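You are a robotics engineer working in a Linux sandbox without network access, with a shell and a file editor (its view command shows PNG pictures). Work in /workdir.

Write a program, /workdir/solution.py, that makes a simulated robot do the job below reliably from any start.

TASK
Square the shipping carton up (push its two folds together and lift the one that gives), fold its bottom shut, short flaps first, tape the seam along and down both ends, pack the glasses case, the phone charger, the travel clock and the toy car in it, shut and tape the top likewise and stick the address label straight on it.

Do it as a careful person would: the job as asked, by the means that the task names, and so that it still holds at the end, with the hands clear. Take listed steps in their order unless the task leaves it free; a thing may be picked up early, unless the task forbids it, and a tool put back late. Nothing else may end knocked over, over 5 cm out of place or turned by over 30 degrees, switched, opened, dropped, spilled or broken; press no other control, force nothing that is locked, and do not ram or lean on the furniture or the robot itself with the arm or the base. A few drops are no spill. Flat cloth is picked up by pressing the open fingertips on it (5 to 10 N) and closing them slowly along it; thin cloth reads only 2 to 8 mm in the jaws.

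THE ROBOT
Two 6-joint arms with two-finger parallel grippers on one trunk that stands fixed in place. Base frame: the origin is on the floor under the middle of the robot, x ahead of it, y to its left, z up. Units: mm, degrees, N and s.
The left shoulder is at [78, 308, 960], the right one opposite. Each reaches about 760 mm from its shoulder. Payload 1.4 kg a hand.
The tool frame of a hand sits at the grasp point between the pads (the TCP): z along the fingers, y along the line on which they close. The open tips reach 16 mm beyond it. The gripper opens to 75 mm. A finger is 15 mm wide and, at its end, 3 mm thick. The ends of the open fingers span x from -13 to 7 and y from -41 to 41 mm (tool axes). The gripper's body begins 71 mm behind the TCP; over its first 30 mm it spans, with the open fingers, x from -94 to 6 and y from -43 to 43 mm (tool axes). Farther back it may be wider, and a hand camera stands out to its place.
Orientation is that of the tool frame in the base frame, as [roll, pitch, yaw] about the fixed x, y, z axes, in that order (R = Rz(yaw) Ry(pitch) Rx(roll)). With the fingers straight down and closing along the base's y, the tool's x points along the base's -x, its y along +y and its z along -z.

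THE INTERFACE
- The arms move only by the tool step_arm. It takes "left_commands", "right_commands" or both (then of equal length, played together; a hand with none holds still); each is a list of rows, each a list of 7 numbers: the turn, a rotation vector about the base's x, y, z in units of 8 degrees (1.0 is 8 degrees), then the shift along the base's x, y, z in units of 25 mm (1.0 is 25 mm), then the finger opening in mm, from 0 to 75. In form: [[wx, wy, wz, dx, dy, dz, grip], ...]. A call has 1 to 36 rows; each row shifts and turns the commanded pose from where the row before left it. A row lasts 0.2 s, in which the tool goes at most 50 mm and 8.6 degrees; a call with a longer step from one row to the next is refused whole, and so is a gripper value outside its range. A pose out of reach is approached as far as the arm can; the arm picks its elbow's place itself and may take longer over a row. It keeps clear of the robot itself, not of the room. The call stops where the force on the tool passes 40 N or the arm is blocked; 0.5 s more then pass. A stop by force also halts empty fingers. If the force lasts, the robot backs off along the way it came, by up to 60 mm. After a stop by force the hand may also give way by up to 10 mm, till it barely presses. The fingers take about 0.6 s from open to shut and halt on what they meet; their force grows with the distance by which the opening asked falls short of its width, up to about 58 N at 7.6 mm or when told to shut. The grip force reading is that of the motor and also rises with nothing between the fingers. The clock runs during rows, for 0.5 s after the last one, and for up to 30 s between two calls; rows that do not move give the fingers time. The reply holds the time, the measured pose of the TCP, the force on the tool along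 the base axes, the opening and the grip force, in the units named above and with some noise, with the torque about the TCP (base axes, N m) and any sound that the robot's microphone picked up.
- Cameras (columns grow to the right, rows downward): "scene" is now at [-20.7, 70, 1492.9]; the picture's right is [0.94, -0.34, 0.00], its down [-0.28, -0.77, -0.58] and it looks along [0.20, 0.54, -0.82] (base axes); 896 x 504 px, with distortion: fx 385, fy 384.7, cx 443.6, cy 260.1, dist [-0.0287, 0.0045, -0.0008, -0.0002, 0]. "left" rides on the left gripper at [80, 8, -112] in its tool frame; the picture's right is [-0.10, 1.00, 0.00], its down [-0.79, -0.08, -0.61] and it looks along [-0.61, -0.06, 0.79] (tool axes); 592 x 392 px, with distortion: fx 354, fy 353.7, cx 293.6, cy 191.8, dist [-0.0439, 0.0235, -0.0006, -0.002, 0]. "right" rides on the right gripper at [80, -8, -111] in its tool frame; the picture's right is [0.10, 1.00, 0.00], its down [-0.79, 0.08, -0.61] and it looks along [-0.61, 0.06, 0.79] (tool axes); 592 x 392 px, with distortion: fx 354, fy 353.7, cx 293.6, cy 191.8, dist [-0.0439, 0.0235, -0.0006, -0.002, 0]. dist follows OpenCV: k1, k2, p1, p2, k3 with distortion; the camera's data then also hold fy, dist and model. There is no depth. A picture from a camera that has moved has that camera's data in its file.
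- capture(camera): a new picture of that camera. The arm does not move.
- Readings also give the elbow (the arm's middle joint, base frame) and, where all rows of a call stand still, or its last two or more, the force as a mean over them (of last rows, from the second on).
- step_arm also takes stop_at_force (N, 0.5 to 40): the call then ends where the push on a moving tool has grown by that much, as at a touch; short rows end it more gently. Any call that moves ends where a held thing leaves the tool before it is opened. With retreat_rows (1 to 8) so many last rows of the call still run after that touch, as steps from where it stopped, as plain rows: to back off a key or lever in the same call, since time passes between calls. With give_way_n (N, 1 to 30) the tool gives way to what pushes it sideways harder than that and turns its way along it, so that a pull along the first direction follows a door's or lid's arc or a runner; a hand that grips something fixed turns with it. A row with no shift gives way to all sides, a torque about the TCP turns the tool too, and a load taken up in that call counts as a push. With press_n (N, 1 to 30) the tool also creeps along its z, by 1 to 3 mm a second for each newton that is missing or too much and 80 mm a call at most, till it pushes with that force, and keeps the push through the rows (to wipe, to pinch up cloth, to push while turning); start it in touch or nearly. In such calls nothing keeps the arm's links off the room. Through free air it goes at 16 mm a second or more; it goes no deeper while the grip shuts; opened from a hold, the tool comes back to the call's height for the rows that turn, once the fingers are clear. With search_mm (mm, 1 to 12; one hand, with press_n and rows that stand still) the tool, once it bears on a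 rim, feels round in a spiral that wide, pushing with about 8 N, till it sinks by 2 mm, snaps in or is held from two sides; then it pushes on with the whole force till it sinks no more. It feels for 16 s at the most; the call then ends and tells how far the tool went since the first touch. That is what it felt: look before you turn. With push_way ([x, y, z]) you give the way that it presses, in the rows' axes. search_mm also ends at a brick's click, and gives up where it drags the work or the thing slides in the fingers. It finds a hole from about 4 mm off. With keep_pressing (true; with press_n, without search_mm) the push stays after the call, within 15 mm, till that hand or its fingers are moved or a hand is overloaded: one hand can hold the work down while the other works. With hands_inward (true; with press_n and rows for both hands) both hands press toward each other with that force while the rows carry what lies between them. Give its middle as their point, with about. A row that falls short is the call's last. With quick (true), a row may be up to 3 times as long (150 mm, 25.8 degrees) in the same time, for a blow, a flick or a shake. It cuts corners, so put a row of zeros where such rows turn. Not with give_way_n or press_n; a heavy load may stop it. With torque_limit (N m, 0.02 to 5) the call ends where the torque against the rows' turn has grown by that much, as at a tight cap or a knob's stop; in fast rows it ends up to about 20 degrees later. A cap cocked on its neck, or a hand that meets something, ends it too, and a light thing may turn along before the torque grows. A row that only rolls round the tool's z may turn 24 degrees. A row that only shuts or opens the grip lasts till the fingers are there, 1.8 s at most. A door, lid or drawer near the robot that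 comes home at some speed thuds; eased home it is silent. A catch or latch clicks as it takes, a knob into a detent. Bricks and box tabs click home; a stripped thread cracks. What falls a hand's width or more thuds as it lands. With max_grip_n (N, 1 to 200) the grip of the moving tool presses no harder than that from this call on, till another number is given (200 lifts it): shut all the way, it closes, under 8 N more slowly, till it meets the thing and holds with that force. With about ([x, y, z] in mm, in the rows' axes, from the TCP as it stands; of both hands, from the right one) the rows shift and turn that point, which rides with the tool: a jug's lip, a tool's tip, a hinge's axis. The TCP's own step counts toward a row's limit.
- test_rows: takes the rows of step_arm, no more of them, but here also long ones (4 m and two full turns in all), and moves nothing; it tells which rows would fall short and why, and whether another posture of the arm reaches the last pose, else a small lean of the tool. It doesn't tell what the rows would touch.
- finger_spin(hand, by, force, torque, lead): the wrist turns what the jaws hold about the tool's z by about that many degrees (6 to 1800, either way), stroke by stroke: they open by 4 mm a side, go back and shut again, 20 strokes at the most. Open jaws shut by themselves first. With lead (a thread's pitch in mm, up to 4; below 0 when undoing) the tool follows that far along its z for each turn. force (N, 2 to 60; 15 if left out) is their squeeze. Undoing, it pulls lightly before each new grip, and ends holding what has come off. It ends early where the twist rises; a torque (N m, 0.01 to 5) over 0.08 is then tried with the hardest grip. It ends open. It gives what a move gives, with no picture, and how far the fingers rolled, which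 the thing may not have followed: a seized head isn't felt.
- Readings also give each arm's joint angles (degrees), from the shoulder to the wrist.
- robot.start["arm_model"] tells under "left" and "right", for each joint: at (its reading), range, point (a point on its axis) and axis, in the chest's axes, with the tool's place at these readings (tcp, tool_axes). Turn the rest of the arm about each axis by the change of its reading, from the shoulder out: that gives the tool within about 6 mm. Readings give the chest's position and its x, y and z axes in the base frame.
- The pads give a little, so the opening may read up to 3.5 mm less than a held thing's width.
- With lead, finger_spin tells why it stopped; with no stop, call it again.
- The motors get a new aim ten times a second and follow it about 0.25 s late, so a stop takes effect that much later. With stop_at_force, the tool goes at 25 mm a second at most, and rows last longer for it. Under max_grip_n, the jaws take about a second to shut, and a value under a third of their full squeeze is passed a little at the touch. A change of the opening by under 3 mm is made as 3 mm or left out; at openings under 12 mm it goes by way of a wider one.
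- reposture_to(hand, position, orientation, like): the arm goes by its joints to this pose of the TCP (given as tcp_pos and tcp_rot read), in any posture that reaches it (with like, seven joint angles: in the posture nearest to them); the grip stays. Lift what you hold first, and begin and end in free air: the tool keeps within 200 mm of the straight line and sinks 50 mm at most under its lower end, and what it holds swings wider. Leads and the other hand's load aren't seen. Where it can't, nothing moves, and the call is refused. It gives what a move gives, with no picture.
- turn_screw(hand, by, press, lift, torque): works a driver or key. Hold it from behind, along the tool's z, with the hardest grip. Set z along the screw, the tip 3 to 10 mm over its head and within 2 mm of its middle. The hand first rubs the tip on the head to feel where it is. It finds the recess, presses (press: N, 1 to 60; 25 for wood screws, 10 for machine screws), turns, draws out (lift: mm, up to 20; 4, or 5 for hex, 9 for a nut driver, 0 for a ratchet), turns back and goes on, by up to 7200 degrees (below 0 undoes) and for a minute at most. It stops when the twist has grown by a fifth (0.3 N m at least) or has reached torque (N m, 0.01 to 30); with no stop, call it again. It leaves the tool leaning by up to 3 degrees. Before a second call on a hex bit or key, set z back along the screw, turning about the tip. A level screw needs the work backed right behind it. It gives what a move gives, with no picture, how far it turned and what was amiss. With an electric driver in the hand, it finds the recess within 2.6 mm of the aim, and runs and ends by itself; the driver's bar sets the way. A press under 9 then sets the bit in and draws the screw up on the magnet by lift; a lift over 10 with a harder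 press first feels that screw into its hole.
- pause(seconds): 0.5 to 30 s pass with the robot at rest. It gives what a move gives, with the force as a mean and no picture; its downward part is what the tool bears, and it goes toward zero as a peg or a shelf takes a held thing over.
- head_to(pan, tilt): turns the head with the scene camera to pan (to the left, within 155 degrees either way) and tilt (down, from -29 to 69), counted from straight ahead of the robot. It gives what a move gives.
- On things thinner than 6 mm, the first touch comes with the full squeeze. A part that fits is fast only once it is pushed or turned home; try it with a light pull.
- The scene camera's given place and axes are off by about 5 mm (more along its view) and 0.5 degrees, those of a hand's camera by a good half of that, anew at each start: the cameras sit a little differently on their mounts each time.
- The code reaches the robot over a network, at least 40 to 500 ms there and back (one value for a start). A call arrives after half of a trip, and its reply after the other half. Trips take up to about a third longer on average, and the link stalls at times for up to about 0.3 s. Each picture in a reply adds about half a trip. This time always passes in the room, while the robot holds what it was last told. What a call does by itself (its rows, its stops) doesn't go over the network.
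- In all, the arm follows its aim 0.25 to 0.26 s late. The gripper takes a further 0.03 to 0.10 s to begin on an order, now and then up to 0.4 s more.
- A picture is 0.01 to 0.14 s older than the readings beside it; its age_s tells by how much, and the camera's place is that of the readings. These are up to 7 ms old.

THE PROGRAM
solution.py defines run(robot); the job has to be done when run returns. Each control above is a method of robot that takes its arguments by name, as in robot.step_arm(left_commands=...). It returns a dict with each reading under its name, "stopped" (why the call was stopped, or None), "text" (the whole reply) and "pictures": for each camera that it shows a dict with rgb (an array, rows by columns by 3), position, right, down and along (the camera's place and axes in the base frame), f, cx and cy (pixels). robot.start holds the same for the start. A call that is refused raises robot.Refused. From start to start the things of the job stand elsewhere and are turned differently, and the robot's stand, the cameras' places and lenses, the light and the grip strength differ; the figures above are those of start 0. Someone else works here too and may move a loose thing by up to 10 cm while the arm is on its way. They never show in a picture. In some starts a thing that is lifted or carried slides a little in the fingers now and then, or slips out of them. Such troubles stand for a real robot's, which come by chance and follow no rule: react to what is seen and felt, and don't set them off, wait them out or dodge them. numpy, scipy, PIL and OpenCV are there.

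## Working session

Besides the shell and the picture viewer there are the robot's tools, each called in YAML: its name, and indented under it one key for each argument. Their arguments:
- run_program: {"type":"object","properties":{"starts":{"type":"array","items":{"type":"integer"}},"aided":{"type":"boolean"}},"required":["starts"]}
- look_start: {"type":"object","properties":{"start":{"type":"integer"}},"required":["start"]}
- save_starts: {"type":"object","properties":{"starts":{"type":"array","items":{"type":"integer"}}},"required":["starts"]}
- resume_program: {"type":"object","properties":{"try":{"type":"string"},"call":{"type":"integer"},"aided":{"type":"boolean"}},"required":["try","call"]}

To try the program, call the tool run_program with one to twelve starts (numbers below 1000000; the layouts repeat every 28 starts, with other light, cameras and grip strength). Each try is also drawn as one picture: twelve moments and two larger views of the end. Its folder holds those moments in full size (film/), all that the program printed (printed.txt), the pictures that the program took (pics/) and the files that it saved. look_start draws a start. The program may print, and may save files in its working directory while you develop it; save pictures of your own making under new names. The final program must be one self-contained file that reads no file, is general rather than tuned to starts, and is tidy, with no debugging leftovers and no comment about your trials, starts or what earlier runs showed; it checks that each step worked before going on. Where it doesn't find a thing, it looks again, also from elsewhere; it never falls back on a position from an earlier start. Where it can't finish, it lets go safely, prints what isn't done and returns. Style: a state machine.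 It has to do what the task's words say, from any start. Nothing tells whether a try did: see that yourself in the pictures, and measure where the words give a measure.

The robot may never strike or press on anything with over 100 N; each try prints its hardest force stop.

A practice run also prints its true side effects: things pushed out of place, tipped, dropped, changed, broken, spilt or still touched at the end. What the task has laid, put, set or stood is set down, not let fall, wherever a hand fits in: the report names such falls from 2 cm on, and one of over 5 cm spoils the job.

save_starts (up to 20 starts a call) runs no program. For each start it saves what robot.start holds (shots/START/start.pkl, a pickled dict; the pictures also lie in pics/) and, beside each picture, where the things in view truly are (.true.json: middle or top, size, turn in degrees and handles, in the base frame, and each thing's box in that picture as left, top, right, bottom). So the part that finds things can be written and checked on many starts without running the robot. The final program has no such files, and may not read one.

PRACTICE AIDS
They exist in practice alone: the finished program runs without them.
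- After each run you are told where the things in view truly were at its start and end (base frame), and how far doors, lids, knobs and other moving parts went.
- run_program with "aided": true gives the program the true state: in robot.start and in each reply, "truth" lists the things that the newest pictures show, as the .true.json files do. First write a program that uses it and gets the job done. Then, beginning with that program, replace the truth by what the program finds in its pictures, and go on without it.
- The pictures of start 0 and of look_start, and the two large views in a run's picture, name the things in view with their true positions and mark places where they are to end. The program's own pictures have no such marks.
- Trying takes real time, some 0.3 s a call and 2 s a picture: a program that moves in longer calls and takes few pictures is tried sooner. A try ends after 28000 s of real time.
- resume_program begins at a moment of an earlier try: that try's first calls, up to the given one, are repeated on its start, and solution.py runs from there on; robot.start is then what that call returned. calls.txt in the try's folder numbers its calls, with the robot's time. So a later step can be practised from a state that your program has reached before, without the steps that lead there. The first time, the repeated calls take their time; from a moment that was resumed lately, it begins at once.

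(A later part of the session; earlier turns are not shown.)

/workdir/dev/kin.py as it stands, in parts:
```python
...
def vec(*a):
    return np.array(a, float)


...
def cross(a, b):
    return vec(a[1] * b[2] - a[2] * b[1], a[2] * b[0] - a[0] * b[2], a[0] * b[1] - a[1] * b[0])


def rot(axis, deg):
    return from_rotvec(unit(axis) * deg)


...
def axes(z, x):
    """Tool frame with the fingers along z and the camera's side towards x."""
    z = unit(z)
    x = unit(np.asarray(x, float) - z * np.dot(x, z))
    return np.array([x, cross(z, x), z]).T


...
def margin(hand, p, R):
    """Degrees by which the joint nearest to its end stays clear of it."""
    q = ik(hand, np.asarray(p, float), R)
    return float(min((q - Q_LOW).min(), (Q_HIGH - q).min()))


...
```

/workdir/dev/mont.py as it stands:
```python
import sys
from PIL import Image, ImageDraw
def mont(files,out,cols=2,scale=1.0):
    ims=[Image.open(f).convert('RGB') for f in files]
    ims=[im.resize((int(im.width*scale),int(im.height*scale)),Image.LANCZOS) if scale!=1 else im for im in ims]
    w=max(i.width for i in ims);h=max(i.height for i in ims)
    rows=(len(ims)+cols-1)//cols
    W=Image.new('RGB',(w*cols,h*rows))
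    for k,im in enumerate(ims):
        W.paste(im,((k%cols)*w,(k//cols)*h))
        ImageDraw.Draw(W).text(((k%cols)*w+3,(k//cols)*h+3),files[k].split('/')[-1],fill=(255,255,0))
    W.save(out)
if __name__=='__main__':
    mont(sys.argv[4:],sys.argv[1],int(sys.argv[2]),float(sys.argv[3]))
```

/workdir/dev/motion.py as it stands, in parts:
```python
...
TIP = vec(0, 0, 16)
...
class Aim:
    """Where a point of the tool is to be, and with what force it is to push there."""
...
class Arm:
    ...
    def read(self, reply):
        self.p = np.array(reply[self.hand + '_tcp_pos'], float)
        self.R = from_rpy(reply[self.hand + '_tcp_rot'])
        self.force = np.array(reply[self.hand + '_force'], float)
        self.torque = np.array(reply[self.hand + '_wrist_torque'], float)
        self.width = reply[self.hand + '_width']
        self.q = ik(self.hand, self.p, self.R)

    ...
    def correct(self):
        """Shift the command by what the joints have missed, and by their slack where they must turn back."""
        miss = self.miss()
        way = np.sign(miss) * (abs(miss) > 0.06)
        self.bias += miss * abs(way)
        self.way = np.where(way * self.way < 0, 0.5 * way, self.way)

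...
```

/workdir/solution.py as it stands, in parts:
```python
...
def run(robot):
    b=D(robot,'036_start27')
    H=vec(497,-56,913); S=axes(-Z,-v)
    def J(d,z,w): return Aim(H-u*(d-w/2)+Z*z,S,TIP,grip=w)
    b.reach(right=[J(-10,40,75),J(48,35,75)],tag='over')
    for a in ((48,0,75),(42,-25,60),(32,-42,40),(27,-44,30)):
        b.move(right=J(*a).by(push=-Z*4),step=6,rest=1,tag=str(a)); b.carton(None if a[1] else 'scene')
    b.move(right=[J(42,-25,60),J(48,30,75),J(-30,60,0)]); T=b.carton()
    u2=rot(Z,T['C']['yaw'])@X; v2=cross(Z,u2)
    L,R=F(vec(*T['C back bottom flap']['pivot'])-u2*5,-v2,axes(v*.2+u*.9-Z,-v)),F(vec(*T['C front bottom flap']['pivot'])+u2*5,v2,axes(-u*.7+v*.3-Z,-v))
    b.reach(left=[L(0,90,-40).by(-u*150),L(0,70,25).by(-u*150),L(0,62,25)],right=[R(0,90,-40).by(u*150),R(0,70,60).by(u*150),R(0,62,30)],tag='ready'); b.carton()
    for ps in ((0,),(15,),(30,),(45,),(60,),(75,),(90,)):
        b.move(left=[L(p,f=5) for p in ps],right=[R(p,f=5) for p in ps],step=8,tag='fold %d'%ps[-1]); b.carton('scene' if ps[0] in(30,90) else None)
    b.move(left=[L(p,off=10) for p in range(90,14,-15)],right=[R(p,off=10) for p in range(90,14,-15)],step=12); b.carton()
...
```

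```bash
cd /workdir && cat dev/kin.py dev/ylib.py dev/gunlib.py dev/lg.sh
```

```text
import math
import numpy as np
import cv2
from scipy.spatial.transform import Rotation

HANDS = ('left', 'right')
SIDE = {'left': 1.0, 'right': -1.0}
X, Y, Z = np.eye(3)


def vec(*a):
    return np.array(a, float)


def unit(v):
    v = np.asarray(v, float)
    return v / math.sqrt(v @ v)


def cross(a, b):
    return vec(a[1] * b[2] - a[2] * b[1], a[2] * b[0] - a[0] * b[2], a[0] * b[1] - a[1] * b[0])


def rot(axis, deg):
    return from_rotvec(unit(axis) * deg)


def rotvec(R):
    return np.degrees(Rotation.from_matrix(R).as_rotvec())


def from_rotvec(w):
    return cv2.Rodrigues(np.radians(w))[0]


def from_rpy(rpy):
    return Rotation.from_euler('xyz', rpy, degrees=True).as_matrix()


def to_rpy(R):
    return Rotation.from_matrix(R).as_euler('xyz', degrees=True)


def axes(z, x):
    """Tool frame with the fingers along z and the camera's side towards x."""
    z = unit(z)
    x = unit(np.asarray(x, float) - z * np.dot(x, z))
    return np.array([x, cross(z, x), z]).T


def wrap(deg, period=360.0):
    return (deg + period / 2) % period - period / 2


UPPER, FORE, FORE_SKEW, WRIST, HAND, CRANK, HUB = 264.0, 252.2, 13.76, 73.9, 166.5, 44.0, 20.0
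Q_LOW = vec(-148, -88, 19, -88, 2, -118)
Q_HIGH = vec(173, 118, 175, 88, 178, 118)


def base_of(hand):
    return vec(60, 300 * SIDE[hand], 960)


def ik(hand, p, R):
    """Joint angles for a tool pose; the elbow's angle runs on below its range when out of reach."""
    s = SIDE[hand]
    z, x = R[:, 2], R[:, 0]
    c = p - HAND * z - CRANK * x - base_of(hand)
    phi = math.atan2(c[1], c[0])
    r, t = vec(math.cos(phi), math.sin(phi), 0), vec(-math.sin(phi), math.cos(phi), 0)
    side = math.asin(max(-1, min(1, z @ t)))
    a = math.atan2(z @ r, z[2]) % (2 * math.pi)
    n = -math.cos(a) * r + math.sin(a) * Z
    roll = math.degrees(math.atan2(cross(-n, x) @ z, -n @ x))
    wr, wz = c @ r - HUB - WRIST * math.sin(a), c[2] - WRIST * math.cos(a)
    d = math.hypot(wr, wz)
    k = (d * d - UPPER ** 2 - FORE ** 2) / (2 * UPPER * FORE)
    bend = math.acos(max(-1, min(1, k)))
    q2 = math.degrees(math.atan2(wr, wz) - math.atan2(FORE * math.sin(bend), UPPER + FORE * math.cos(bend)))
    q4 = math.degrees(bend) + FORE_SKEW
    q5 = math.degrees(a) - q2 - q4
    q4 -= max(0.0, d - UPPER - FORE)
    return vec(-s * math.degrees(phi), q2, q4, q5, 90 + s * math.degrees(side), -s * roll)


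def fk(hand, q):
    """Shoulder, elbow, wrist, wrist centre, TCP and tool axes at these joint angles."""
    s = SIDE[hand]
    phi = math.radians(-s * q[0])
    r, t = vec(math.cos(phi), math.sin(phi), 0), vec(-math.sin(phi), math.cos(phi), 0)
    way = lambda deg: math.sin(math.radians(deg)) * r + math.cos(math.radians(deg)) * Z
    shoulder = base_of(hand) + HUB * r
    elbow = shoulder + UPPER * way(q[1])
    wrist = elbow + FORE * way(q[1] + q[2] - FORE_SKEW)
    u, n = way(q[1] + q[2] + q[3]), way(q[1] + q[2] + q[3] - 90)
    centre = wrist + WRIST * u
    side = math.radians(s * (q[4] - 90))
    z = math.cos(side) * u + math.sin(side) * t
    R = axes(z, rot(z, -s * q[5]) @ -n)
    return shoulder, elbow, wrist, centre, centre + HAND * z + CRANK * R[:, 0], R


def margin(hand, p, R):
    """Degrees by which the joint nearest to its end stays clear of it."""
    q = ik(hand, np.asarray(p, float), R)
    return float(min((q - Q_LOW).min(), (Q_HIGH - q).min()))


def jacobian(hand, q):
    """Shift (mm) and turn (rad) of the tool for a radian of each joint."""
    _, _, _, _, p, R = fk(hand, q)
    columns = []
    for step in np.eye(6) * 0.01:
        _, _, _, _, p1, R1 = fk(hand, q + step)
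        columns.append(np.r_[p1 - p, np.radians(rotvec(R1 @ R.T))] / math.radians(0.01))
    return np.array(columns).T
# experiment layer over motion.Body
import sys, json, pickle
sys.path.insert(0,'/workdir/dev')
from motion import *
from xlib import side, lean, view, tl
np.set_printoptions(precision=1,suppress=True,linewidth=200)
def park(h):
    r=fk(h,[-40,-15,112,83,90,0]); return Aim(r[4],r[5])
class D(Body):
    def __init__(s,robot,resume=None):
        super().__init__(robot); s.log=open('log.txt','w'); s.t=0; s.T={}; s.tr(robot.start); s.hist=open('hist.pkl','wb'); s.memo={}
        if resume:
            t0=robot.start.get('time_s') or robot.pause(seconds=0.5)['time_s']; f=open('/workdir/runs/%s/hist.pkl'%resume,'rb')
            try:
                while 1:
                    e=pickle.load(f)
                    if e[0]>t0+0.3: break
                    pickle.dump(e,s.hist); s.memo=e[2]
                    for h,d in e[1].items(): s.arms[h].__dict__.update(d)
            except EOFError: pass
    def say(s,*a): print(*a,file=s.log,flush=True)
    def tr(s,r):
        T={t['name'].replace('shipping carton','C'):t for t in r.get('truth') or []}; s.T.update(T); return T
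    def take(s,r):
        s.t=r['time_s']; s.seen=s.tr(r)
        r=dict(r); r['text']=r['text'].replace('the force on the tool changed by as much as was asked; the commanded pose now lies on the row\'s line, as far along as the tool got','touch')
        odd=[l[:400] for l in r['text'].split('\n') if l and not l.startswith(('time_s','chest','head p','left joints allow','right joints allow')+tuple(h+'_'+k for h in HANDS for k in ('tcp','force:','wrist','width','gripper_f','joint','elbow','mean')))]
        if odd: s.say('  >>',s.t,*odd)
        return super().take(r)
    def show(s,tag,hs=HANDS):
        for h in hs:
            a=s.arms[h]; P=a.here(a.aim.at).point
            s.say(tag,s.t,h[0],P,'e',P-a.aim.point,rotvec(a.R@a.aim.R.T),'F',a.force,'w',a.width,'q',a.q.round())
    def move(s,left=None,right=None,tag=None,**k):
        for h,p in zip(HANDS,(left,right)):
            for a in ([p] if isinstance(p,Aim) else p or []):
                if margin(h,a.tcp,a.R)<0: s.say('  !! margin',h,a.tcp,ik(h,a.tcp,a.R))
        r=super().move(left,right,**k)
        pickle.dump((s.t,{h:dict(a.__dict__) for h,a in s.arms.items()},s.memo),s.hist); s.hist.flush()
        if tag: s.show(tag,[h for h,p in zip(HANDS,(left,right)) if p])
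        return r
    def cap(s,c='scene'):
        r=s.robot.capture(camera=c); s.seen=s.tr(r); return r['pictures'][c]
    def carton(s,c='scene'):
        if c: s.cap(c)
        T=s.seen
        s.say('   CARTON',' '.join('%s=%s'%(''.join(w[0] if w not in('back',) else 'k' for w in n.split()[1:]),t['now']) for n,t in sorted(T.items()) if 'now' in t), [T['C'][k] for k in ('centre','yaw','tilt')] if 'C' in T else '')
        return T
from ylib import *
class Gun:
    """gun frame u,v,w; roller at (143,-52)"""
    def __init__(s,t,sg=1,GU=-70):
        a=np.radians(t); s.T=axes(vec(np.sin(a),0,-np.cos(a)),-sg*X)   # tool axes in gun frame
        s.g=vec(GU,-17,0); s.roller=s.T.T@(vec(143,-52,0)-s.g); s.cog=s.T.T@(vec(25,-2,0)-s.g)
    def lying(s,G,yaw): 
        F=rot(Z,yaw); return Aim(G+F@s.g,F@s.T)
    def at(s,P,beta,tr,n=Z,push=NONE):
        b=np.radians(beta); u=-(n*np.cos(b)+tr*np.sin(b)); v=-(tr*np.cos(b)-n*np.sin(b))
        return Aim(np.array(P,float),np.c_[u,v,np.cross(u,v)]@s.T,s.roller,np.array(push,float))
    def take(s,b,G,yaw,h='left'):
        A=s.lying(G,yaw); back=-A.R[:,2]
        b.reach(**{h:[A.by(back*60+Z*90,grip=60),A.by(back*50)]}); b.reach(**{h:A})
        b.move(**{h:A.by(grip=0)},rest=3,tag='grip'); b.arms[h].load=(5.4,s.cog)
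        b.move(**{h:A.by(Z*80)},step=10,tag='lift')
def tape(b,*cams):
    for c in cams:
        b.cap(c)
        for t in b.seen.values():
            if 'tape' in t['name']: b.say('    ',c,{k:v for k,v in t.items() if k not in('box','size','handles') or 'gun' not in t['name']})
def swing(h,qa,A,n=10):
    qb=ik(h,A.tcp,A.R); return [Aim(*fk(h,qa+(qb-qa)*s)[4:]) for s in np.linspace(1/n,1,n)]+[A]
d=$(ls -d /workdir/runs/* | tail -1); cut -c1-${1:-250} $d/log.txt | sed -e 's/ q \[.*//; s/[lr]tf=-\?0\.[0-9] //g; s/[kl]w=[-0-9.]* //g; s/  */ /g'
```

```bash
cd /workdir && ls runs/036_start27 runs/036_start27/pics | head -50; ls runs; cat dev/shape.py; cat dev/e36.py; cat dev/e33.py; cat dev/e22.py dev/e23.py
```

```text
runs/036_start27:
calls.txt
film
film.png
hist.pkl
log.txt
pics
printed.txt
solution.py

runs/036_start27/pics:
238_scene.json
238_scene.png
239_scene.json
239_scene.png
245_scene.json
245_scene.png
256_scene.json
256_scene.png
003_start10
004_start10
005_start10
006_start0
006_start13
006_start15
006_start22
007_start21
008_start10
009_start27
010_start27
011_start27
012_start27
013_start27
014_start27
015_start27
016_start27
017_start10
017_start27
018_start27
019_start27
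020_start27
021_start27
022_start27
023_start27
024_start27
025_start27
026_start27
027_start27
028_start27
029_start27
030_start27
031_start27
032_start27
033_start27
034_start27
035_start27
036_start27
037_start27
038_start27
from kin import *
from dataclasses import dataclass

FINGER_BALLS = np.array([(0, 2, 10, 7), (-3, 4, -6, 10), (-7, 7, -26, 13), (-30, 7, -28, 14),
                         (-10, 10, -54, 16), (-45, 10, -46, 16), (-80, 10, -58, 17)], float)
HAND_BALLS = np.array([(x, y, -86, 19) for x in (-12, -44, -76) for y in (-26, 0, 26)]
                      + [(-44, 0, -125, 32), (-44, 0, -170, 36), (80, 0, -112, 20), (40, 0, -120, 12)], float)


def arm_balls(hand, p, R, grip):
    """The arm as balls: rows of x, y, z and radius."""
    q = np.clip(ik(hand, p, R), Q_LOW, Q_HIGH)
    shoulder, elbow, wrist, centre = fk(hand, q)[:4]
    finger = FINGER_BALLS + vec(0, grip / 2, 0, 0)
    balls = np.vstack([finger, finger * vec(1, -1, 1, 1), HAND_BALLS])
    balls[:, :3] = p + balls[:, :3] @ R.T
    link = unit(centre - wrist)
    out = cross(link, unit(cross(Z, shoulder - base_of(hand))))
    rest = [(*(centre + 65 * out), 36), (*(wrist + 45 * out + 20 * link), 30)]
    rest += [(*(wrist + (elbow - wrist) * s), 42) for s in (0, 0.25, 0.5, 0.75, 1)]
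    rest += [(*(elbow + (shoulder - elbow) * s), 42) for s in (0.25, 0.5)]
    return np.vstack([balls, rest])


@dataclass
class Block:
    """A box in the room: its middle, its axes and half of its sizes."""
    centre: np.ndarray
    R: np.ndarray
    half: np.ndarray

    def gap(self, balls):
        beyond = abs((balls[:, :3] - self.centre) @ self.R) - self.half
        outside = np.linalg.norm(np.maximum(beyond, 0), axis=1)
        return float((outside + np.minimum(beyond.max(axis=1), 0) - balls[:, 3]).min())


def gap_between(a, b):
    return float((np.linalg.norm(a[:, None, :3] - b[None, :, :3], axis=2) - a[:, None, 3] - b[None, :, 3]).min())


PLATE = Block(vec(35, 0, 875), np.eye(3), vec(125, 410, 20))
import sys; sys.path.insert(0,'/workdir/dev')
from gunlib import *
def run(robot):
    b=D(robot,'035_start27')
    def F(name,d,R,along=0):
        t=b.T['C %s bottom flap'%name]; H=vec(*t['pivot'])+Y*along
        def at(ph,rho=58,off=6,f=0): 
            a=np.radians(ph); n=Z*np.sin(a)-d*np.cos(a); return Aim(H+rho*(Z*np.cos(a)+d*np.sin(a))+off*n,R,TIP,-n*f,grip=0)
        return at
    b.carton()
    L,R=F('left',-Y,axes(X*.25-Y*.1-Z,-X)),F('right',Y,axes(Y*.7+X*.25-Z,-X))
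    b.reach(left=[b.left.aim.by(Y*25),L(0,off=25)],right=[R(0,off=40),R(0,-25,25),R(0,-25,0)],tag='ready'); b.carton()
    for ps in ((0,15,30),(45,60,75,90),(105,120,135),(150,),(165,),(180,)):
        b.move(left=[L(p,f=3.5) for p in ps],right=R(0,-25,0,f=4*max(0,np.cos(np.radians(ps[-1])))) if ps[-1]<100 else None,step=8,tag='fold %d'%ps[-1]); b.carton(None)
        if ps[-1]==90:
            b.move(right=[R(0,-25,20),R(0,30,10),R(0,30,-5),R(0,2,-5).by(push=-Z*8)])
    b.move(left=[L(p,off=10) for p in range(165,-1,-15)],step=12); b.move(right=R(0,60,30)); b.carton()
import sys; sys.path.insert(0,'/workdir/dev')
from gunlib import *
def run(robot):
    b=D(robot,'023_start27')
    b.move(right=[b.right.aim.by(-Y*60,push=NONE),b.right.aim.by(-Y*250+Z*20,push=NONE)])
    L=b.left.aim.by(Z*8,push=NONE)
    b.move(left=L); b.left.forget(); b.move(left=[Aim(vec(300,6,770),side(X,22,Y),TIP),Aim(vec(280,6,800),side(X,5,Y),TIP),Aim(vec(280,30,940),side(X,10,Y),TIP,grip=40)],tag='out')
    T=b.carton(); C=vec(*T['C']['centre'][:2],740); u=rot(Z,T['C']['yaw'])@X; v=cross(Z,u)
    def A(pitch,dv,dz,**k): return Aim(C+v*dv+Z*dz,rot(u,-pitch)@axes(rot(Z,-25)@v,-u),**k)
    b.move(left=swing('left',b.left.q,A(15,-120,260)),tag='swung')
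    b.reach(left=[A(15,-155,230),A(15,-155,168)],tag='before'); b.cap('left')
    b.reach(left=A(15,-107,155),tag='in'); b.move(left=A(15,-107,155,grip=0),rest=2,tag='pinch'); b.carton()
    for a in ((30,-100,195),(45,-90,230),(75,-70,295),(80,-20,280),(80,10,255),(80,40,234)):
        b.move(left=A(*a),step=10,turn=4,tag=str(a)); b.carton()
    b.move(left=b.left.aim.by(grip=40),rest=2); b.move(left=[A(65,25,280),A(60,-80,300)]); b.carton()
import sys; sys.path.insert(0,'/workdir/dev')
from ylib import *
def run(robot):
    b=D(robot)
    C=vec(448,25,740); u=rot(Z,-88)@X; v=rot(Z,-88)@Y
    RR=side(-u,25,-v); oR=vec(0,-38,16)
    def pin(C,u,v,a,deep):
        RL=side(v,a,-u); L=Aim(C+u*15-v*142,RL,TIP)
        b.reach(left=[L.by(Z*15,grip=0)])
        P=b.feel('left',-Z,15); b.say('table',P)
        L=Aim(vec(*L.point[:2],P[2]+6),RL,TIP)
        b.reach(left=L); L=L.by(v*deep); b.reach(left=L,step=5,tag='in')
        b.move(left=L.by(-Z*3,push=-Z*13+v*2),tag='pin'); b.cap('left')
    R=Aim(C+u*275-v*30,RR,oR)
    b.move(left=Aim(C-v*142+Z*150,side(v,28,-u),TIP,grip=0),right=R.by(Z*150,grip=75))
    b.reach(right=R.by(Z*15)); P=b.feel('right',-Z,15); b.say('table',P)
    R=Aim(vec(*R.point[:2],P[2]+2),RR,oR); b.move(right=R.by(Z*3)); pin(C,u,v,28,20); b.reach(right=R)
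    def at(th,f=1):
        t=np.radians(th); return R.by(-u*15+Z*150*np.sin(t)-u*150*(1-np.cos(t)),push=f*(-u*4*max(0.3,np.cos(t))+Z*1*np.cos(t)))
    b.move(right=at(0),step=5,tag='push')
    b.move(right=[at(5),at(15),at(22)],step=6,tag='lift'); b.carton(); b.cap('left')
    b.move(right=[at(12,.7),at(5,.3),at(2,0).by(u*20)],step=4,tag='lower'); b.carton(); b.cap('left')
    b.move(left=b.left.aim.by(Z*5-v*5,push=NONE),tag='unpin'); b.carton()
    pin(C,u,v,48,34); b.carton()
    b.reach(right=R); b.move(right=at(0),step=5,tag='push')
    now=0
    for top in (60,90,110,130):
        for th in list(range(now+20,top,20))+[top]:
            b.move(right=[at(th-10),at(th)],step=8,tag='lift %d'%th)
        T=b.carton(); b.cap('left')
        if T.get('C left wall',{'now':40})['now']<30: return
        now=max(5,top-85)
        b.move(right=[at(th,0).by(u*5) for th in range(top,now-1,-5)],step=10,tag='back')
        b.carton(); robot.pause(seconds=3); b.carton()
import sys; sys.path.insert(0,'/workdir/dev')
from ylib import *
def run(robot):
    b=D(robot,'022_start27')
    C=vec(474,29,743); u=rot(Z,-92)@X; v=rot(Z,-92)@Y
    RR=side(-u,25,-v); oR=vec(0,-38,16)
    def at(th,f=1):
        t=np.radians(th); return Aim(C+u*110-v*25+Z*(150*np.sin(t)-14)+u*(150*np.cos(t)-4*np.cos(t)+max(0,th-60)*0.25),RR,oR,push=f*(-u*2.5+Z*1*np.cos(t)))
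    b.move(right=[at(90,0).by(Z*20),at(16,0).by(u*25+Z*60),at(16,0).by(u*25)]); b.move(right=at(16),step=5,tag='push')
    now=16
    for top in (90,110,130,150):
        for th in list(range(now+20,top,20))+[top]:
            b.move(right=[at(th-10),at(th)],step=8,tag='lift %d'%th)
        T=b.carton(); b.cap('right')
        if T.get('C left wall',{'now':70})['now']<60: return
        now=max(5,top-70)
        b.move(right=[at(th,0).by(u*(top-th)*0.4) for th in range(top,now-1,-5)],step=10,tag='back')
        b.carton(); robot.pause(seconds=3); T=b.carton(); now=int(b.T['C left wall']['now'])
        b.move(right=[at(now,0).by(u*20),at(now)],step=10)
```

View /workdir/start0/pics/000_scene.png

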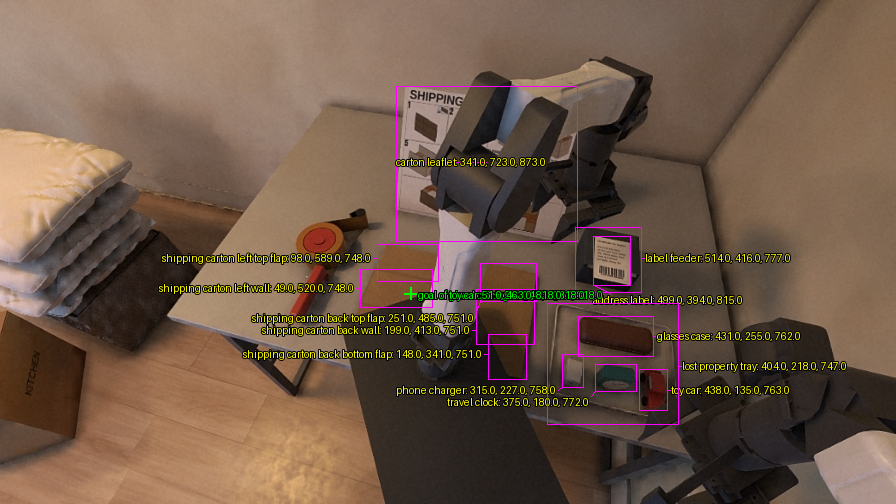

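```bash
cd /workdir && python - <<'E'
import re
s=open('dev/motion.py').read()
s=s.replace("        self.bias += miss * abs(way)\n","        self.bias = np.clip(self.bias + miss * abs(way), -2.0, 2.0)\n")
open('dev/motion.py','w').write(s)
E
cat > /tmp/t.py <<'E'
import sys; sys.path.insert(0,'/workdir/dev')
from gunlib import *
u=rot(Z,-76)@X; v=cross(Z,u)
H=vec(497,-56,913)
for lean in (0,10,20,30,40):
  for nm,x in (('-v',-v),('+v',v)):
    S=axes(-Z+v*np.tan(np.radians(lean)),x)
    print(lean,nm,[round(margin('right',Aim(H-u*(d-w/2)+Z*z,S,TIP).tcp,S)) for d,z,w in ((-10,40,75),(48,35,75),(48,0,75),(27,-44,30))])
E
python /tmp/t.py; sed -n 1,60p dev/xlib.py | grep -n "def side" -A6; cat runs/037_start27/log.txt | cut -c1-200 | tail -30
```

```text
0 -v [-60, -69, -55, -41]
0 +v [-51, -44, -44, -44]
10 -v [-22, -31, -16, 10]
10 +v [-51, -43, -43, -43]
20 -v [19, 15, 26, 35]
20 +v [-50, -43, -43, -42]
30 -v [40, 38, 46, 55]
30 +v [-50, -43, -43, -43]
40 -v [58, 56, 64, 73]
40 +v [-51, -44, -44, -44]
ready 367.9 l [568.   83.7 985.3] e [0.2 0.9 6.3] [-0.1 -0.7 -0.2] F [-4.3  0.2 -1.4] w 0.0 q [10. 49. 43. 59. 57. 36.]
ready 367.9 r [366.1  15.4 980. ] e [-3.4  0.2  1. ] [-0.1  0.   0.1] F [-1.4 -1.8 -1.1] w 0.0 q [34. 20. 84. 50. 68. 29.]
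   CARTON kbf=-4.6 ktf=1.3 kw=92.6 fbf=0.0 ftf=0.1 lbf=84.8 lw=87.4 rbf=74.4 rw=87.4 [[395.0, 37.0, 866.0], -76.0, 90]
fold 0 373.8 l [540.3  78.1 979.3] e [-9.1 -0.1  0.3] [-0.3  1.8 -0.7] F [6.4 1.4 1. ] w 0.0 q [11. 42. 56. 55. 57. 37.]
fold 0 373.8 r [403.8  19.  984.9] e [11.  -2.   5.9] [ 0.7 -2.5 -1.2] F [-3.8 -2.2  1.3] w 0.0 q [32. 25. 76. 51. 68. 28.]
   CARTON kbf=8.0 ktf=1.2 kw=90.7 fbf=12.5 ftf=0.2 lbf=84.8 lw=89.3 rbf=74.6 rw=89.3 [[397.0, 33.0, 866.0], -74.0, 90]
fold 10 374.9 l [539.   80.2 979.8] e [0.1 4.7 0.7] [ 0.1 -0.8  0.1] F [5.7 2.3 1.8] w 0.0 q [12. 38. 62. 49. 58. 38.]
fold 10 374.9 r [405.3  18.  984.5] e [ 1.9 -5.6  5.4] [-0.2 -1.2 -0.9] F [-8.3 -4.4  2.2] w 0.0 q [32. 27. 73. 54. 68. 28.]
   CARTON kbf=8.2 ktf=1.1 kw=90.7 fbf=12.6 ftf=0.2 lbf=84.8 lw=89.3 rbf=74.7 rw=89.3 [[397.0, 32.0, 866.0], -73.0, 90]
fold 20 376.1 l [538.1  81.7 980. ] e [9.6 8.7 2.7] [ 0.7 -2.8  1.2] F [10.2  3.4  2.3] w 0.0 q [12. 35. 67. 45. 60. 38.]
fold 20 376.1 r [406.   17.5 984.2] e [-7.7 -8.7  6.9] [-1.1  0.8 -0.5] F [-10.5  -4.5   1.6] w 0.0 q [32. 30. 68. 58. 67. 27.]
   CARTON kbf=8.4 ktf=1.1 kw=90.7 fbf=12.7 ftf=0.2 lbf=84.8 lw=89.3 rbf=74.8 rw=89.3 [[397.0, 31.0, 866.0], -72.0, 90]
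fold 30 377.2 l [538.6  83.2 980.3] e [20.1 12.7  6.6] [ 1.  -5.6  2. ] F [8.1 3.9 3. ] w 0.0 q [12. 32. 72. 40. 61. 39.]
fold 30 377.2 r [407.4  18.1 983.8] e [-16.2 -10.6  10.1] [-1.2  2.5  0.1] F [-11.6  -6.8   3.9] w 0.0 q [31. 32. 65. 61. 66. 27.]
   CARTON kbf=8.4 ktf=1.1 kw=90.7 fbf=13.2 ftf=0.1 lbf=84.8 ltf=0.0 lw=89.3 rbf=75.0 rtf=-0.0 rw=89.3 [[398.0, 32.0, 866.0], -72.0, 90]
fold 45 379.0 l [540.   83.7 981. ] e [34.9 16.6 15.9] [ 1.2 -8.9  3.6] F [9.3 4.9 5.4] w 0.0 q [12. 29. 78. 34. 63. 40.]
fold 45 379.0 r [408.9  18.6 983.4] e [-28.2 -13.4  18.3] [-1.3  4.8  0.3] F [-12.5  -7.6   8.8] w 0.0 q [31. 35. 60. 65. 65. 26.]
   CARTON kbf=8.2 ktf=1.1 kw=90.8 fbf=14.1 ftf=0.1 lbf=84.8 ltf=0.0 lw=89.2 rbf=75.3 rtf=-0.0 rw=89.2 [[398.0, 32.0, 866.0], -72.0, 90]
fold 60 380.3 l [543.2  84.5 982.2] e [48.8 20.  29. ] [  1.  -12.9   4.9] F [11.3  4.3  7.1] w 0.0 q [13. 26. 84. 26. 64. 40.]
fold 60 380.3 r [411.5  20.  982.4] e [-36.4 -14.8  29.2] [-0.7  5.8  0.8] F [-13.1  -8.6  12.5] w 0.0 q [30. 37. 58. 66. 63. 26.]
   CARTON kbf=7.2 ktf=1.3 kw=91.1 fbf=15.7 ftf=-0.2 lbf=84.8 ltf=0.0 lw=88.9 rbf=75.6 rtf=-0.0 rw=88.9 [[399.0, 32.0, 866.0], -71.0, 90]
fold 75 381.6 l [545.9  85.4 982.5] e [58.9 22.8 43.7] [  0.8 -15.4   6.3] F [10.7  5.3  9.3] w 0.0 q [13. 25. 88. 22. 66. 41.]
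fold 75 381.6 r [414.1  21.5 981.2] e [-41.1 -15.1  42.4] [0.2 6.3 1.1] F [-13.2 -10.3  17.1] w 0.0 q [30. 38. 57. 66. 62. 26.]
   CARTON kbf=6.1 ktf=1.7 kw=91.4 fbf=17.4 ftf=-0.6 lbf=84.8 ltf=0.0 lw=88.5 rbf=76.0 rtf=-0.0 rw=88.5 [[400.0, 33.0, 866.0], -71.0, 90]
fold 90 383.0 l [555.2  88.2 982.1] e [71.8 26.5 59.1] [  0.4 -19.2   7.4] F [ 6.5  6.9 13.6] w 0.0 q [12. 24. 91. 15. 66. 42.]
fold 90 383.0 r [421.4  26.7 979.8] e [-37.4 -10.7  56.8] [2.6 5.2 1.6] F [ -9.2 -11.4  21.4] w 0.0 q [30. 38. 58. 63. 61. 25.]
   CARTON kbf=6.1 ktf=8.1 kw=91.5 fbf=18.2 ftf=-7.0 lbf=85.0 ltf=0.0 lw=88.5 rbf=76.5 rtf=-0.0 rw=88.5 [[408.0, 36.0, 866.0], -71.0, 90]
   CARTON kbf=4.9 ktf=-0.4 kw=91.7 fbf=11.7 ftf=2.1 lbf=84.8 ltf=0.0 lw=88.3 rbf=77.0 rtf=-0.0 rw=88.3 [[397.0, 32.0, 866.0], -72.0, 90]
```

View /workdir/runs/036_start27/pics/256_scene.png

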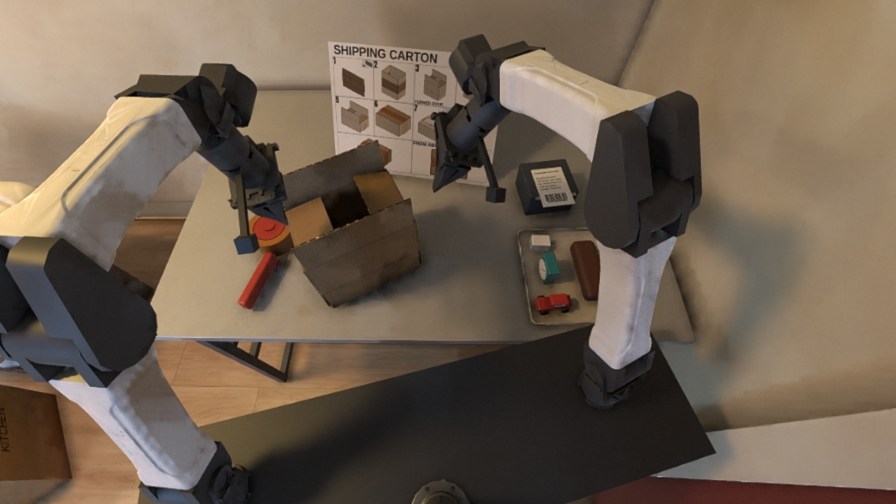

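```bash
cd /workdir && sed -i 's/S=axes(-Z,-v)/S=axes(-Z+v*.38,-v)/' solution.py && python solution.py
```

```text
27.27460236757645 11.038001518056035 315.83416066796235
21.533046133091162 26.88095853048432 384.24674450417416
24.63866720213099 37.819450382945234 105.69415919866037
47.118580990167814 31.029850907339778 55.57781293971982
57.724732260569894 36.219755263382154 23.129128278136882
```

resume_program:
  try: "036_start27"
  call: 212
  aided: true

```text
start 27: the program ran to its end; ended at 401 s after 27 calls; force stops 0; side effects: none; picture: runs/039_start27/film.png
truly, at the start (base frame, mm): shipping carton middle [448.0, 25.0, 742.0], turned -88.0 degrees; glasses case middle [306.0, -433.0, 762.0], turned 170.0 degrees; shipping carton inside top [404.0, 24.0, 818.0], turned -88.0 degrees; phone charger middle [401.0, -361.0, 758.0], turned 164.0 degrees; travel clock middle [328.0, -342.0, 772.0], turned 173.0 degrees; toy car middle [252.0, -325.0, 763.0], turned 171.0 degrees; address label middle [514.0, -417.0, 815.0], turned -96.0 degrees; lost property tray middle [316.0, -388.0, 747.0], turned 168.0 degrees; shipping carton left bottom flap middle [362.0, 58.0, 748.0], turned to 0.0 degrees (shut 90.0, open 0.0); shipping carton front bottom flap middle [359.0, 22.0, 742.0], turned to 0.0 degrees (shut 90.0, open 0.0); shipping carton back bottom flap middle [364.0, -127.0, 751.0], turned to 0.0 degrees (shut 90.0, open 0.0); shipping carton right bottom flap middle [369.0, -162.0, 744.0], turned to -0.0 degrees (shut 90.0, open 0.0); shipping carton left wall middle [447.0, 60.0, 748.0], turned to 2.0 degrees (shut 90.0, open 0.0); shipping carton right wall middle [453.0, -160.0, 744.0], turned to 2.0 degrees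 (shut 90.0, open 0.0); label feeder middle [540.0, -420.0, 777.0], turned -96.0 degrees; shipping carton back wall middle [452.0, -125.0, 751.0], turned to 178.0 degrees (shut 90.0, open 0.0)
truly, at the end (base frame, mm): shipping carton middle [462.0, 27.0, 866.0], turned -60.0 degrees; shipping carton inside top [529.0, 65.0, 911.0], turned -60.0 degrees; phone charger middle [401.0, -361.0, 758.0], turned 164.0 degrees; travel clock middle [328.0, -342.0, 772.0], turned 173.0 degrees; toy car middle [252.0, -325.0, 763.0], turned 171.0 degrees; address label middle [514.0, -417.0, 815.0], turned -96.0 degrees; shipping carton back bottom flap middle [579.0, 90.0, 949.0], turned to 32.3 degrees (shut 90.0, open 0.0); shipping carton front bottom flap middle [472.0, 32.0, 954.0], turned to 16.6 degrees (shut 90.0, open 0.0); shipping carton left bottom flap middle [492.0, 127.0, 917.0], turned to 84.8 degrees (shut 90.0, open 0.0); shipping carton right bottom flap middle [567.0, 0.0, 915.0], turned to 86.7 degrees (shut 90.0, open 0.0); shipping carton back wall middle [597.0, 101.0, 866.0], turned to 91.3 degrees (shut 90.0, open 0.0); shipping carton left wall middle [474.0, 161.0, 866.0], turned to 88.7 degrees (shut 90.0, open 0.0); shipping carton right wall middle [586.0, -33.0, 866.0], turned to 88.7 degrees (shut 90.0, open 0.0); shipping carton front top flap middle [462.0, 26.0, 778.0], turned to -1.2 degrees (shut 90.0, open 0.0); shipping carton back top flap middle [596.0, 100.0, 778.0], turned to 1.7 degrees (shut 90.0, open 0.0); shipping carton left top flap middle [474.0, 161.0, 782.0], turned to 0.0 degrees (shut 90.0, open 0.0)
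truly, parts that move: shipping carton left bottom flap turns from 90 (shut) to 0 (open) degrees: 0 at the start, 0 to 87 on the way, 84.8 at the end; shipping carton front bottom flap turns from 90 (shut) to 0 (open) degrees: 0 at the start, -1.1 to 37.3 on the way, 16.6 at the end; shipping carton back bottom flap turns from 90 (shut) to 0 (open) degrees: 0 at the start, -4.6 to 52.5 on the way, 32.3 at the end; shipping carton right bottom flap turns from 90 (shut) to 0 (open) degrees: -0 at the start, -0 to 149.5 on the way, 86.7 at the end; shipping carton left wall turns from 90 (shut) to 0 (open) degrees: 2 at the start, 2 to 92.5 on the way, 88.7 at the end; shipping carton right wall turns from 90 (shut) to 0 (open) degrees: 2 at the start, 2 to 92.5 on the way, 88.7 at the end; shipping carton back wall turns from 90 (shut) to 0 (open) degrees: 178 at the start, 87.5 to 178 on the way, 91.3 at the end; shipping carton left top flap turns from 90 (shut) to 0 (open) degrees: 0 at the start, 0 to 0 on the way, 0 at the end
```

```bash
cd /workdir && sh dev/lg.sh
```

```text
over 366.2 r [494.6 -44.7 951.7] e [0.2 1.1 3.7] [ 0.3 -0.4 -0.2] F [-4.9 -3.5 -2.4] w 74.9
(48, 0, 75) 370.2 r [493.4 -47.1 907. ] e [-1.1 -1.2 -6. ] [-0.5 0.9 -0. ] F [3.1 1.2 2.9] w 74.9
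 CARTON kbf=-4.6 ktf=1.0 fbf=0.0 ftf=0.4 lbf=84.8 rbf=108.1 rw=87.4 [[395.0, 37.0, 866.0], -76.0, 90]
(42, -25, 60) 372.6 r [492.6 -45.5 880.9] e [-1.5 -1.2 -7.1] [-0.5 1.1 0. ] F [2.4 1.4 2.9] w 60.1
 CARTON kbf=-4.6 ktf=1.0 fbf=0.0 ftf=0.4 lbf=84.8 rbf=132.5 rw=87.4 [[396.0, 30.0, 866.0], -76.0, 90]
(32, -42, 40) 374.1 r [492. -45.7 877.1] e [-2.1 -1.3 6.1] [-0.3 0.3 -0.1] F [1.9 2.7 9.1] w 40.3
 CARTON kbf=-4.6 ktf=1.0 fbf=-1.0 ftf=0.5 lbf=84.8 rbf=140.3 rw=88.8 [[395.0, 25.0, 867.0], -75.0, 90]
(27, -44, 30) 375.3 r [492.2 -45.2 876.7] e [-1.9 -0.8 7.7] [-0.2 0.3 -0. ] F [ 1.4 1.7 10.5] w 28.1
 CARTON kbf=-4.6 ktf=1.0 fbf=-1.1 ftf=0.9 lbf=84.8 rbf=149.5 rw=92.5 [[394.0, 25.0, 866.0], -75.0, 90]
 CARTON kbf=-4.6 ktf=1.0 fbf=-0.6 ftf=1.1 lbf=84.8 rbf=83.4 rw=89.0 [[397.0, 16.0, 866.0], -74.0, 90]
ready 382.2 l [568.7 68. 983.9] e [0.1 1.3 4.9] [-0.3 -0.7 -0.3] F [-3.9 -0.1 -1.3] w 0.0
ready 382.2 r [370.7 0.9 979.2] e [ 1.2 -2.1 0.2] [-0. -0.4 0.3] F [-2.1 -0.7 -1.9] w 0.0
 CARTON kbf=-4.6 ktf=1.0 fbf=-0.6 ftf=1.1 lbf=84.8 rbf=83.4 rw=89.0 [[397.0, 16.0, 866.0], -74.0, 90]
fold 0 387.9 l [542.5 61.8 986.3] e [-7.9 0.3 7.3] [-0.3 1.1 -0.7] F [9.2 2.1 1.1] w 0.0
fold 0 387.9 r [403.8 11.3 981.5] e [11.2 1.8 2.5] [ 0.3 -2.1 -0.6] F [-4.8 -1.6 -0.9] w 0.0
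 CARTON kbf=9.3 ktf=1.0 fbf=12.2 ftf=1.0 lbf=84.8 rbf=83.4 rw=88.2 [[402.0, 15.0, 867.0], -71.0, 90]
fold 15 389.3 l [535.1 62. 984.8] e [0.3 5. 6.3] [ 0.3 -1. 0.4] F [2.8 3.1 2.3] w 0.0
fold 15 389.3 r [412. 11.4 978.7] e [ 3.8 -2.6 0.2] [-0.7 -0.5 -0.8] F [-6.8 -3.5 -0.6] w 0.0
 CARTON kbf=13.7 ktf=1.0 fbf=18.6 ftf=1.0 lbf=85.0 rbf=83.5 rw=88.7 [[403.0, 12.0, 866.0], -69.0, 90]
fold 30 390.8 l [528. 60.6 983.5] e [8.1 7.9 9.8] [ 0.5 -2.6 1.1] F [9. 3. 2.7] w 0.0
fold 30 390.8 r [421.4 17.2 974.7] e [-1.8 -1.2 1. ] [-0.5 0.3 0. ] F [-6.6 -2.7 1.8] w 0.0
 CARTON kbf=19.9 ktf=1.0 fbf=27.3 ftf=1.1 lbf=85.1 rbf=83.5 rw=89.3 [[402.0, 12.0, 866.0], -69.0, 90]
fold 45 392.5 l [523.3 59.4 981.1] e [16.8 10.5 16. ] [ 0.5 -4.7 2. ] F [7.6 3.5 6.2] w 0.0
fold 45 392.5 r [421.8 18. 966. ] e [-14.6 -4.1 0.9] [-1.4 3.1 0.6] F [-10.9 -4.3 3.2] w 0.0
 CARTON kbf=24.1 ktf=1.1 fbf=31.9 ftf=1.0 lbf=85.4 rbf=84.0 rw=89.5 [[402.0, 12.0, 866.0], -69.0, 90]
fold 60 393.8 l [507.2 53.1 962.9] e [11.3 7.3 9.7] [ 0.9 -3.4 1.5] F [6.8 1.1 5. ] w 0.0
fold 60 393.8 r [423. 19.9 951.7] e [-24.1 -5.3 -1.4] [-1.5 5.2 1.1] F [-9.1 -4.1 5.8] w 0.0
 CARTON kbf=51.8 ktf=5.5 fbf=37.3 ftf=-2.3 lbf=87.0 rbf=87.1 rw=89.9 [[409.0, 13.0, 866.0], -69.0, 90]
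fold 75 395.2 l [486.1 48.5 940.1] e [-2.5 4.8 1.3] [ 1.6 -0.6 0.7] F [ 2.3 -0.4 4.3] w 0.0
fold 75 395.2 r [445.3 26.9 939.6] e [-9.1 -0.3 0.8] [-0.7 1.9 1.1] F [-5.8 -2.1 4.3] w 0.0
 CARTON kbf=52.4 ktf=5.0 fbf=34.0 ftf=-2.1 lbf=86.7 rbf=87.6 rw=89.3 [[443.0, 22.0, 866.0], -65.0, 90]
fold 90 396.5 l [493.2 49.6 938.5] e [ 8.2 6.8 15.5] [ 0.7 -2.8 1.4] F [2.2 2.1 9.1] w 0.0
fold 90 396.5 r [450. 29.7 937.7] e [-8. 1.4 14.7] [0.8 0.6 1.6] F [-1.9 -1.2 11.1] w 0.0
 CARTON kbf=52.5 ktf=9.5 fbf=33.2 ftf=-6.5 lbf=86.7 rbf=87.6 rw=89.3 [[449.0, 24.0, 866.0], -65.0, 90]
 CARTON kbf=32.3 ktf=1.7 fbf=16.6 ftf=-1.2 lbf=84.8 rbf=86.7 rw=88.7 [[462.0, 27.0, 866.0], -60.0, 90]
```

```bash
cd /workdir
cp solution.py dev/e39.py; tail -30 runs/039_start27/calls.txt | cut -c1-120; cat dev/vk.py; cat dev/k5.py; grep -n "def side" -A8 dev/xlib.py
```

```text
210 361.6 s step_arm
211 363.1 s step_arm
212 363.4 s capture
213 366.2 s step_arm
214 367.1 s step_arm
215 368.1 s step_arm
216 370.2 s step_arm
217 370.5 s capture
218 372.6 s step_arm
219 374.1 s step_arm
220 375.3 s step_arm
221 377.7 s step_arm
222 378.0 s capture
223 382.2 s step_arm
224 383.2 s step_arm
225 384.2 s step_arm
226 385.1 s step_arm
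227 386.1 s step_arm
228 386.3 s capture
229 387.9 s step_arm
230 389.3 s step_arm
231 390.8 s step_arm
232 391.0 s capture
233 392.5 s step_arm
234 393.8 s step_arm
235 395.2 s step_arm
236 396.5 s step_arm
237 396.8 s capture
238 400.0 s step_arm
239 400.3 s capture
# vectorised ik margin
import sys; sys.path.insert(0,'/workdir/dev')
from kin import *
def vik(hand,p,R):
    s=SIDE[hand]; z,x=R[...,2],R[...,0]; c=p-HAND*z-CRANK*x-base_of(hand); z=np.broadcast_to(z,c.shape); x=np.broadcast_to(x,c.shape)
    phi=np.arctan2(c[...,1],c[...,0]); o=0*phi; r=np.stack([np.cos(phi),np.sin(phi),o],-1); t=np.stack([-np.sin(phi),np.cos(phi),o],-1)
    dot=lambda a,b:(a*b).sum(-1)
    side=np.arcsin(np.clip(dot(z,t),-1,1)); a=np.arctan2(dot(z,r),z[...,2])%(2*np.pi)
    n=-np.cos(a)[...,None]*r+np.sin(a)[...,None]*Z; roll=np.degrees(np.arctan2(dot(np.cross(-n,x),z),dot(-n,x)))
    wr,wz=dot(c,r)-HUB-WRIST*np.sin(a),c[...,2]-WRIST*np.cos(a); d=np.hypot(wr,wz)
    bend=np.arccos(np.clip((d*d-UPPER**2-FORE**2)/(2*UPPER*FORE),-1,1))
    q2=np.degrees(np.arctan2(wr,wz)-np.arctan2(FORE*np.sin(bend),UPPER+FORE*np.cos(bend))); q4=np.degrees(bend)+FORE_SKEW
    q5=np.degrees(a)-q2-q4; q4=q4-np.maximum(0,d-UPPER-FORE)
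    return np.stack([-s*np.degrees(phi),q2,q4,q5,90+s*np.degrees(side),-s*roll],-1)
def vmargin(hand,p,R):
    q=vik(hand,p,R); return np.minimum(q-Q_LOW,Q_HIGH-q).min(-1)
from vk import *
from gunlib import Gun
xs=np.arange(350,601,50); ys=np.arange(-150,301,50)
Cg=np.stack(np.meshgrid(xs,ys,[0],indexing='ij'),-1)[:,:,0].astype(float)
def mm(h,t,sg,tau,betas=((40,),(45,),(45,35))):
    g=Gun(t,sg); tr=rot(Z,tau)@X; m=99
    for top in (917,848):
        for (s,dz),bs in zip(((-126,-45),(-126,13),(126,13),(126,-45)),(betas[0],betas[1],betas[1],betas[2])):
            for be in bs:
                A=g.at(tr*s+Z*(top+dz),be,tr); m=np.minimum(m,vmargin(h,A.tcp+Cg,A.R))
    return m
if __name__=='__main__':
  for h in HANDS:
    for sg in (1,-1):
        print(h,sg,'tau:',*['%4d'%a for a in range(-60,241,15)])
        for t in (-45,-30,-15,0,15,30,45,60):
            print('   t %4d  '%t,*['%4d'%(mm(h,t,sg,a)>8).sum() for a in range(-60,241,15)])
89:def side(d,a,x=-X):
90-    """fingers lean towards d by a degrees, closing along d; camera towards x"""
91-    d=unit(d); a=np.radians(a); return axes(d*np.sin(a)-Z*np.cos(a),x)
92-def touch(b,h,d,dist=40,f=5,step=4,tag='touch'):
93-    r=b.go(**{h:[(b.cmd[h][0]+unit(d)*dist,)]},step=step,stop_at_force=f,tag=tag)
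94-    return r
95-def creep(b,h,target,axis,tol=1.0,tries=6,gain=1.0):
96-    """bring the reading along axis to target"""
97-    for i in range(tries):
```

```bash
cd /workdir && ls runs/028_start27/pics runs/030_start27/pics; cat runs/030_start27/solution.py; ls *.png /tmp/*.png | head -40
```

```text
runs/028_start27/pics:
000_left.json
000_left.png
000_right.json
000_right.png
000_scene.json
000_scene.png
023_scene.json
023_scene.png
024_right.json
024_right.png
029_right.json
029_right.png
031_right.json
031_right.png
033_right.json
033_right.png
036_right.json
036_right.png
038_right.json
038_right.png
041_scene.json
041_scene.png
042_right.json
042_right.png

runs/030_start27/pics:
078_right.json
078_right.png
093_right.json
093_right.png
097_right.json
097_right.png
100_right.json
100_right.png
102_right.json
102_right.png
105_right.json
105_right.png
107_scene.json
107_scene.png
108_right.json
108_right.png
import sys; sys.path.insert(0,'/workdir/dev')
from gunlib import *
def run(robot):
    b=D(robot,'029_start27'); g=Gun(25); tr=rot(Z,-15)@X; P=vec(435,85,765)
    R=Aim(vec(470,-70,753),lean(Y,35),TIP,grip=75)
    b.move(right=[b.right.aim.by(Z*20,push=NONE),R.by(Z*20-Y*150)],left=b.left.aim.by(Z*40))
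    b.reach(left=swing('left',b.left.q,g.at(P+Z*60,-45,tr))+[g.at(P+Z*20,-45,tr)],tag='near')
    b.reach(right=R.by(Z*20)); tape(b,'right')
    b.move(right=R.by(push=-Z*12),left=g.at(P,-45,tr),step=5)
    b.move(left=g.at(P,-45,tr,push=-Z*10),tag='press',rest=5); tape(b,'right')
    for s,be in ((15,-35),(50,-20),(100,-20)):
        b.move(left=g.at(P+tr*s,be,tr,push=-Z*10),step=5,tag='roll'); tape(b,'right')
    b.move(left=g.at(P+tr*100+Z*30,-20,tr),step=5,tag='up'); tape(b,'scene','right')
/tmp/a.pngls: cannot access '*.png': No such file or directory
```

```bash
cd /workdir && python dev/mont.py /tmp/a.png 2 1.3 runs/028_start27/pics/024_right.png runs/028_start27/pics/031_right.png
```

```text
(no output)
```

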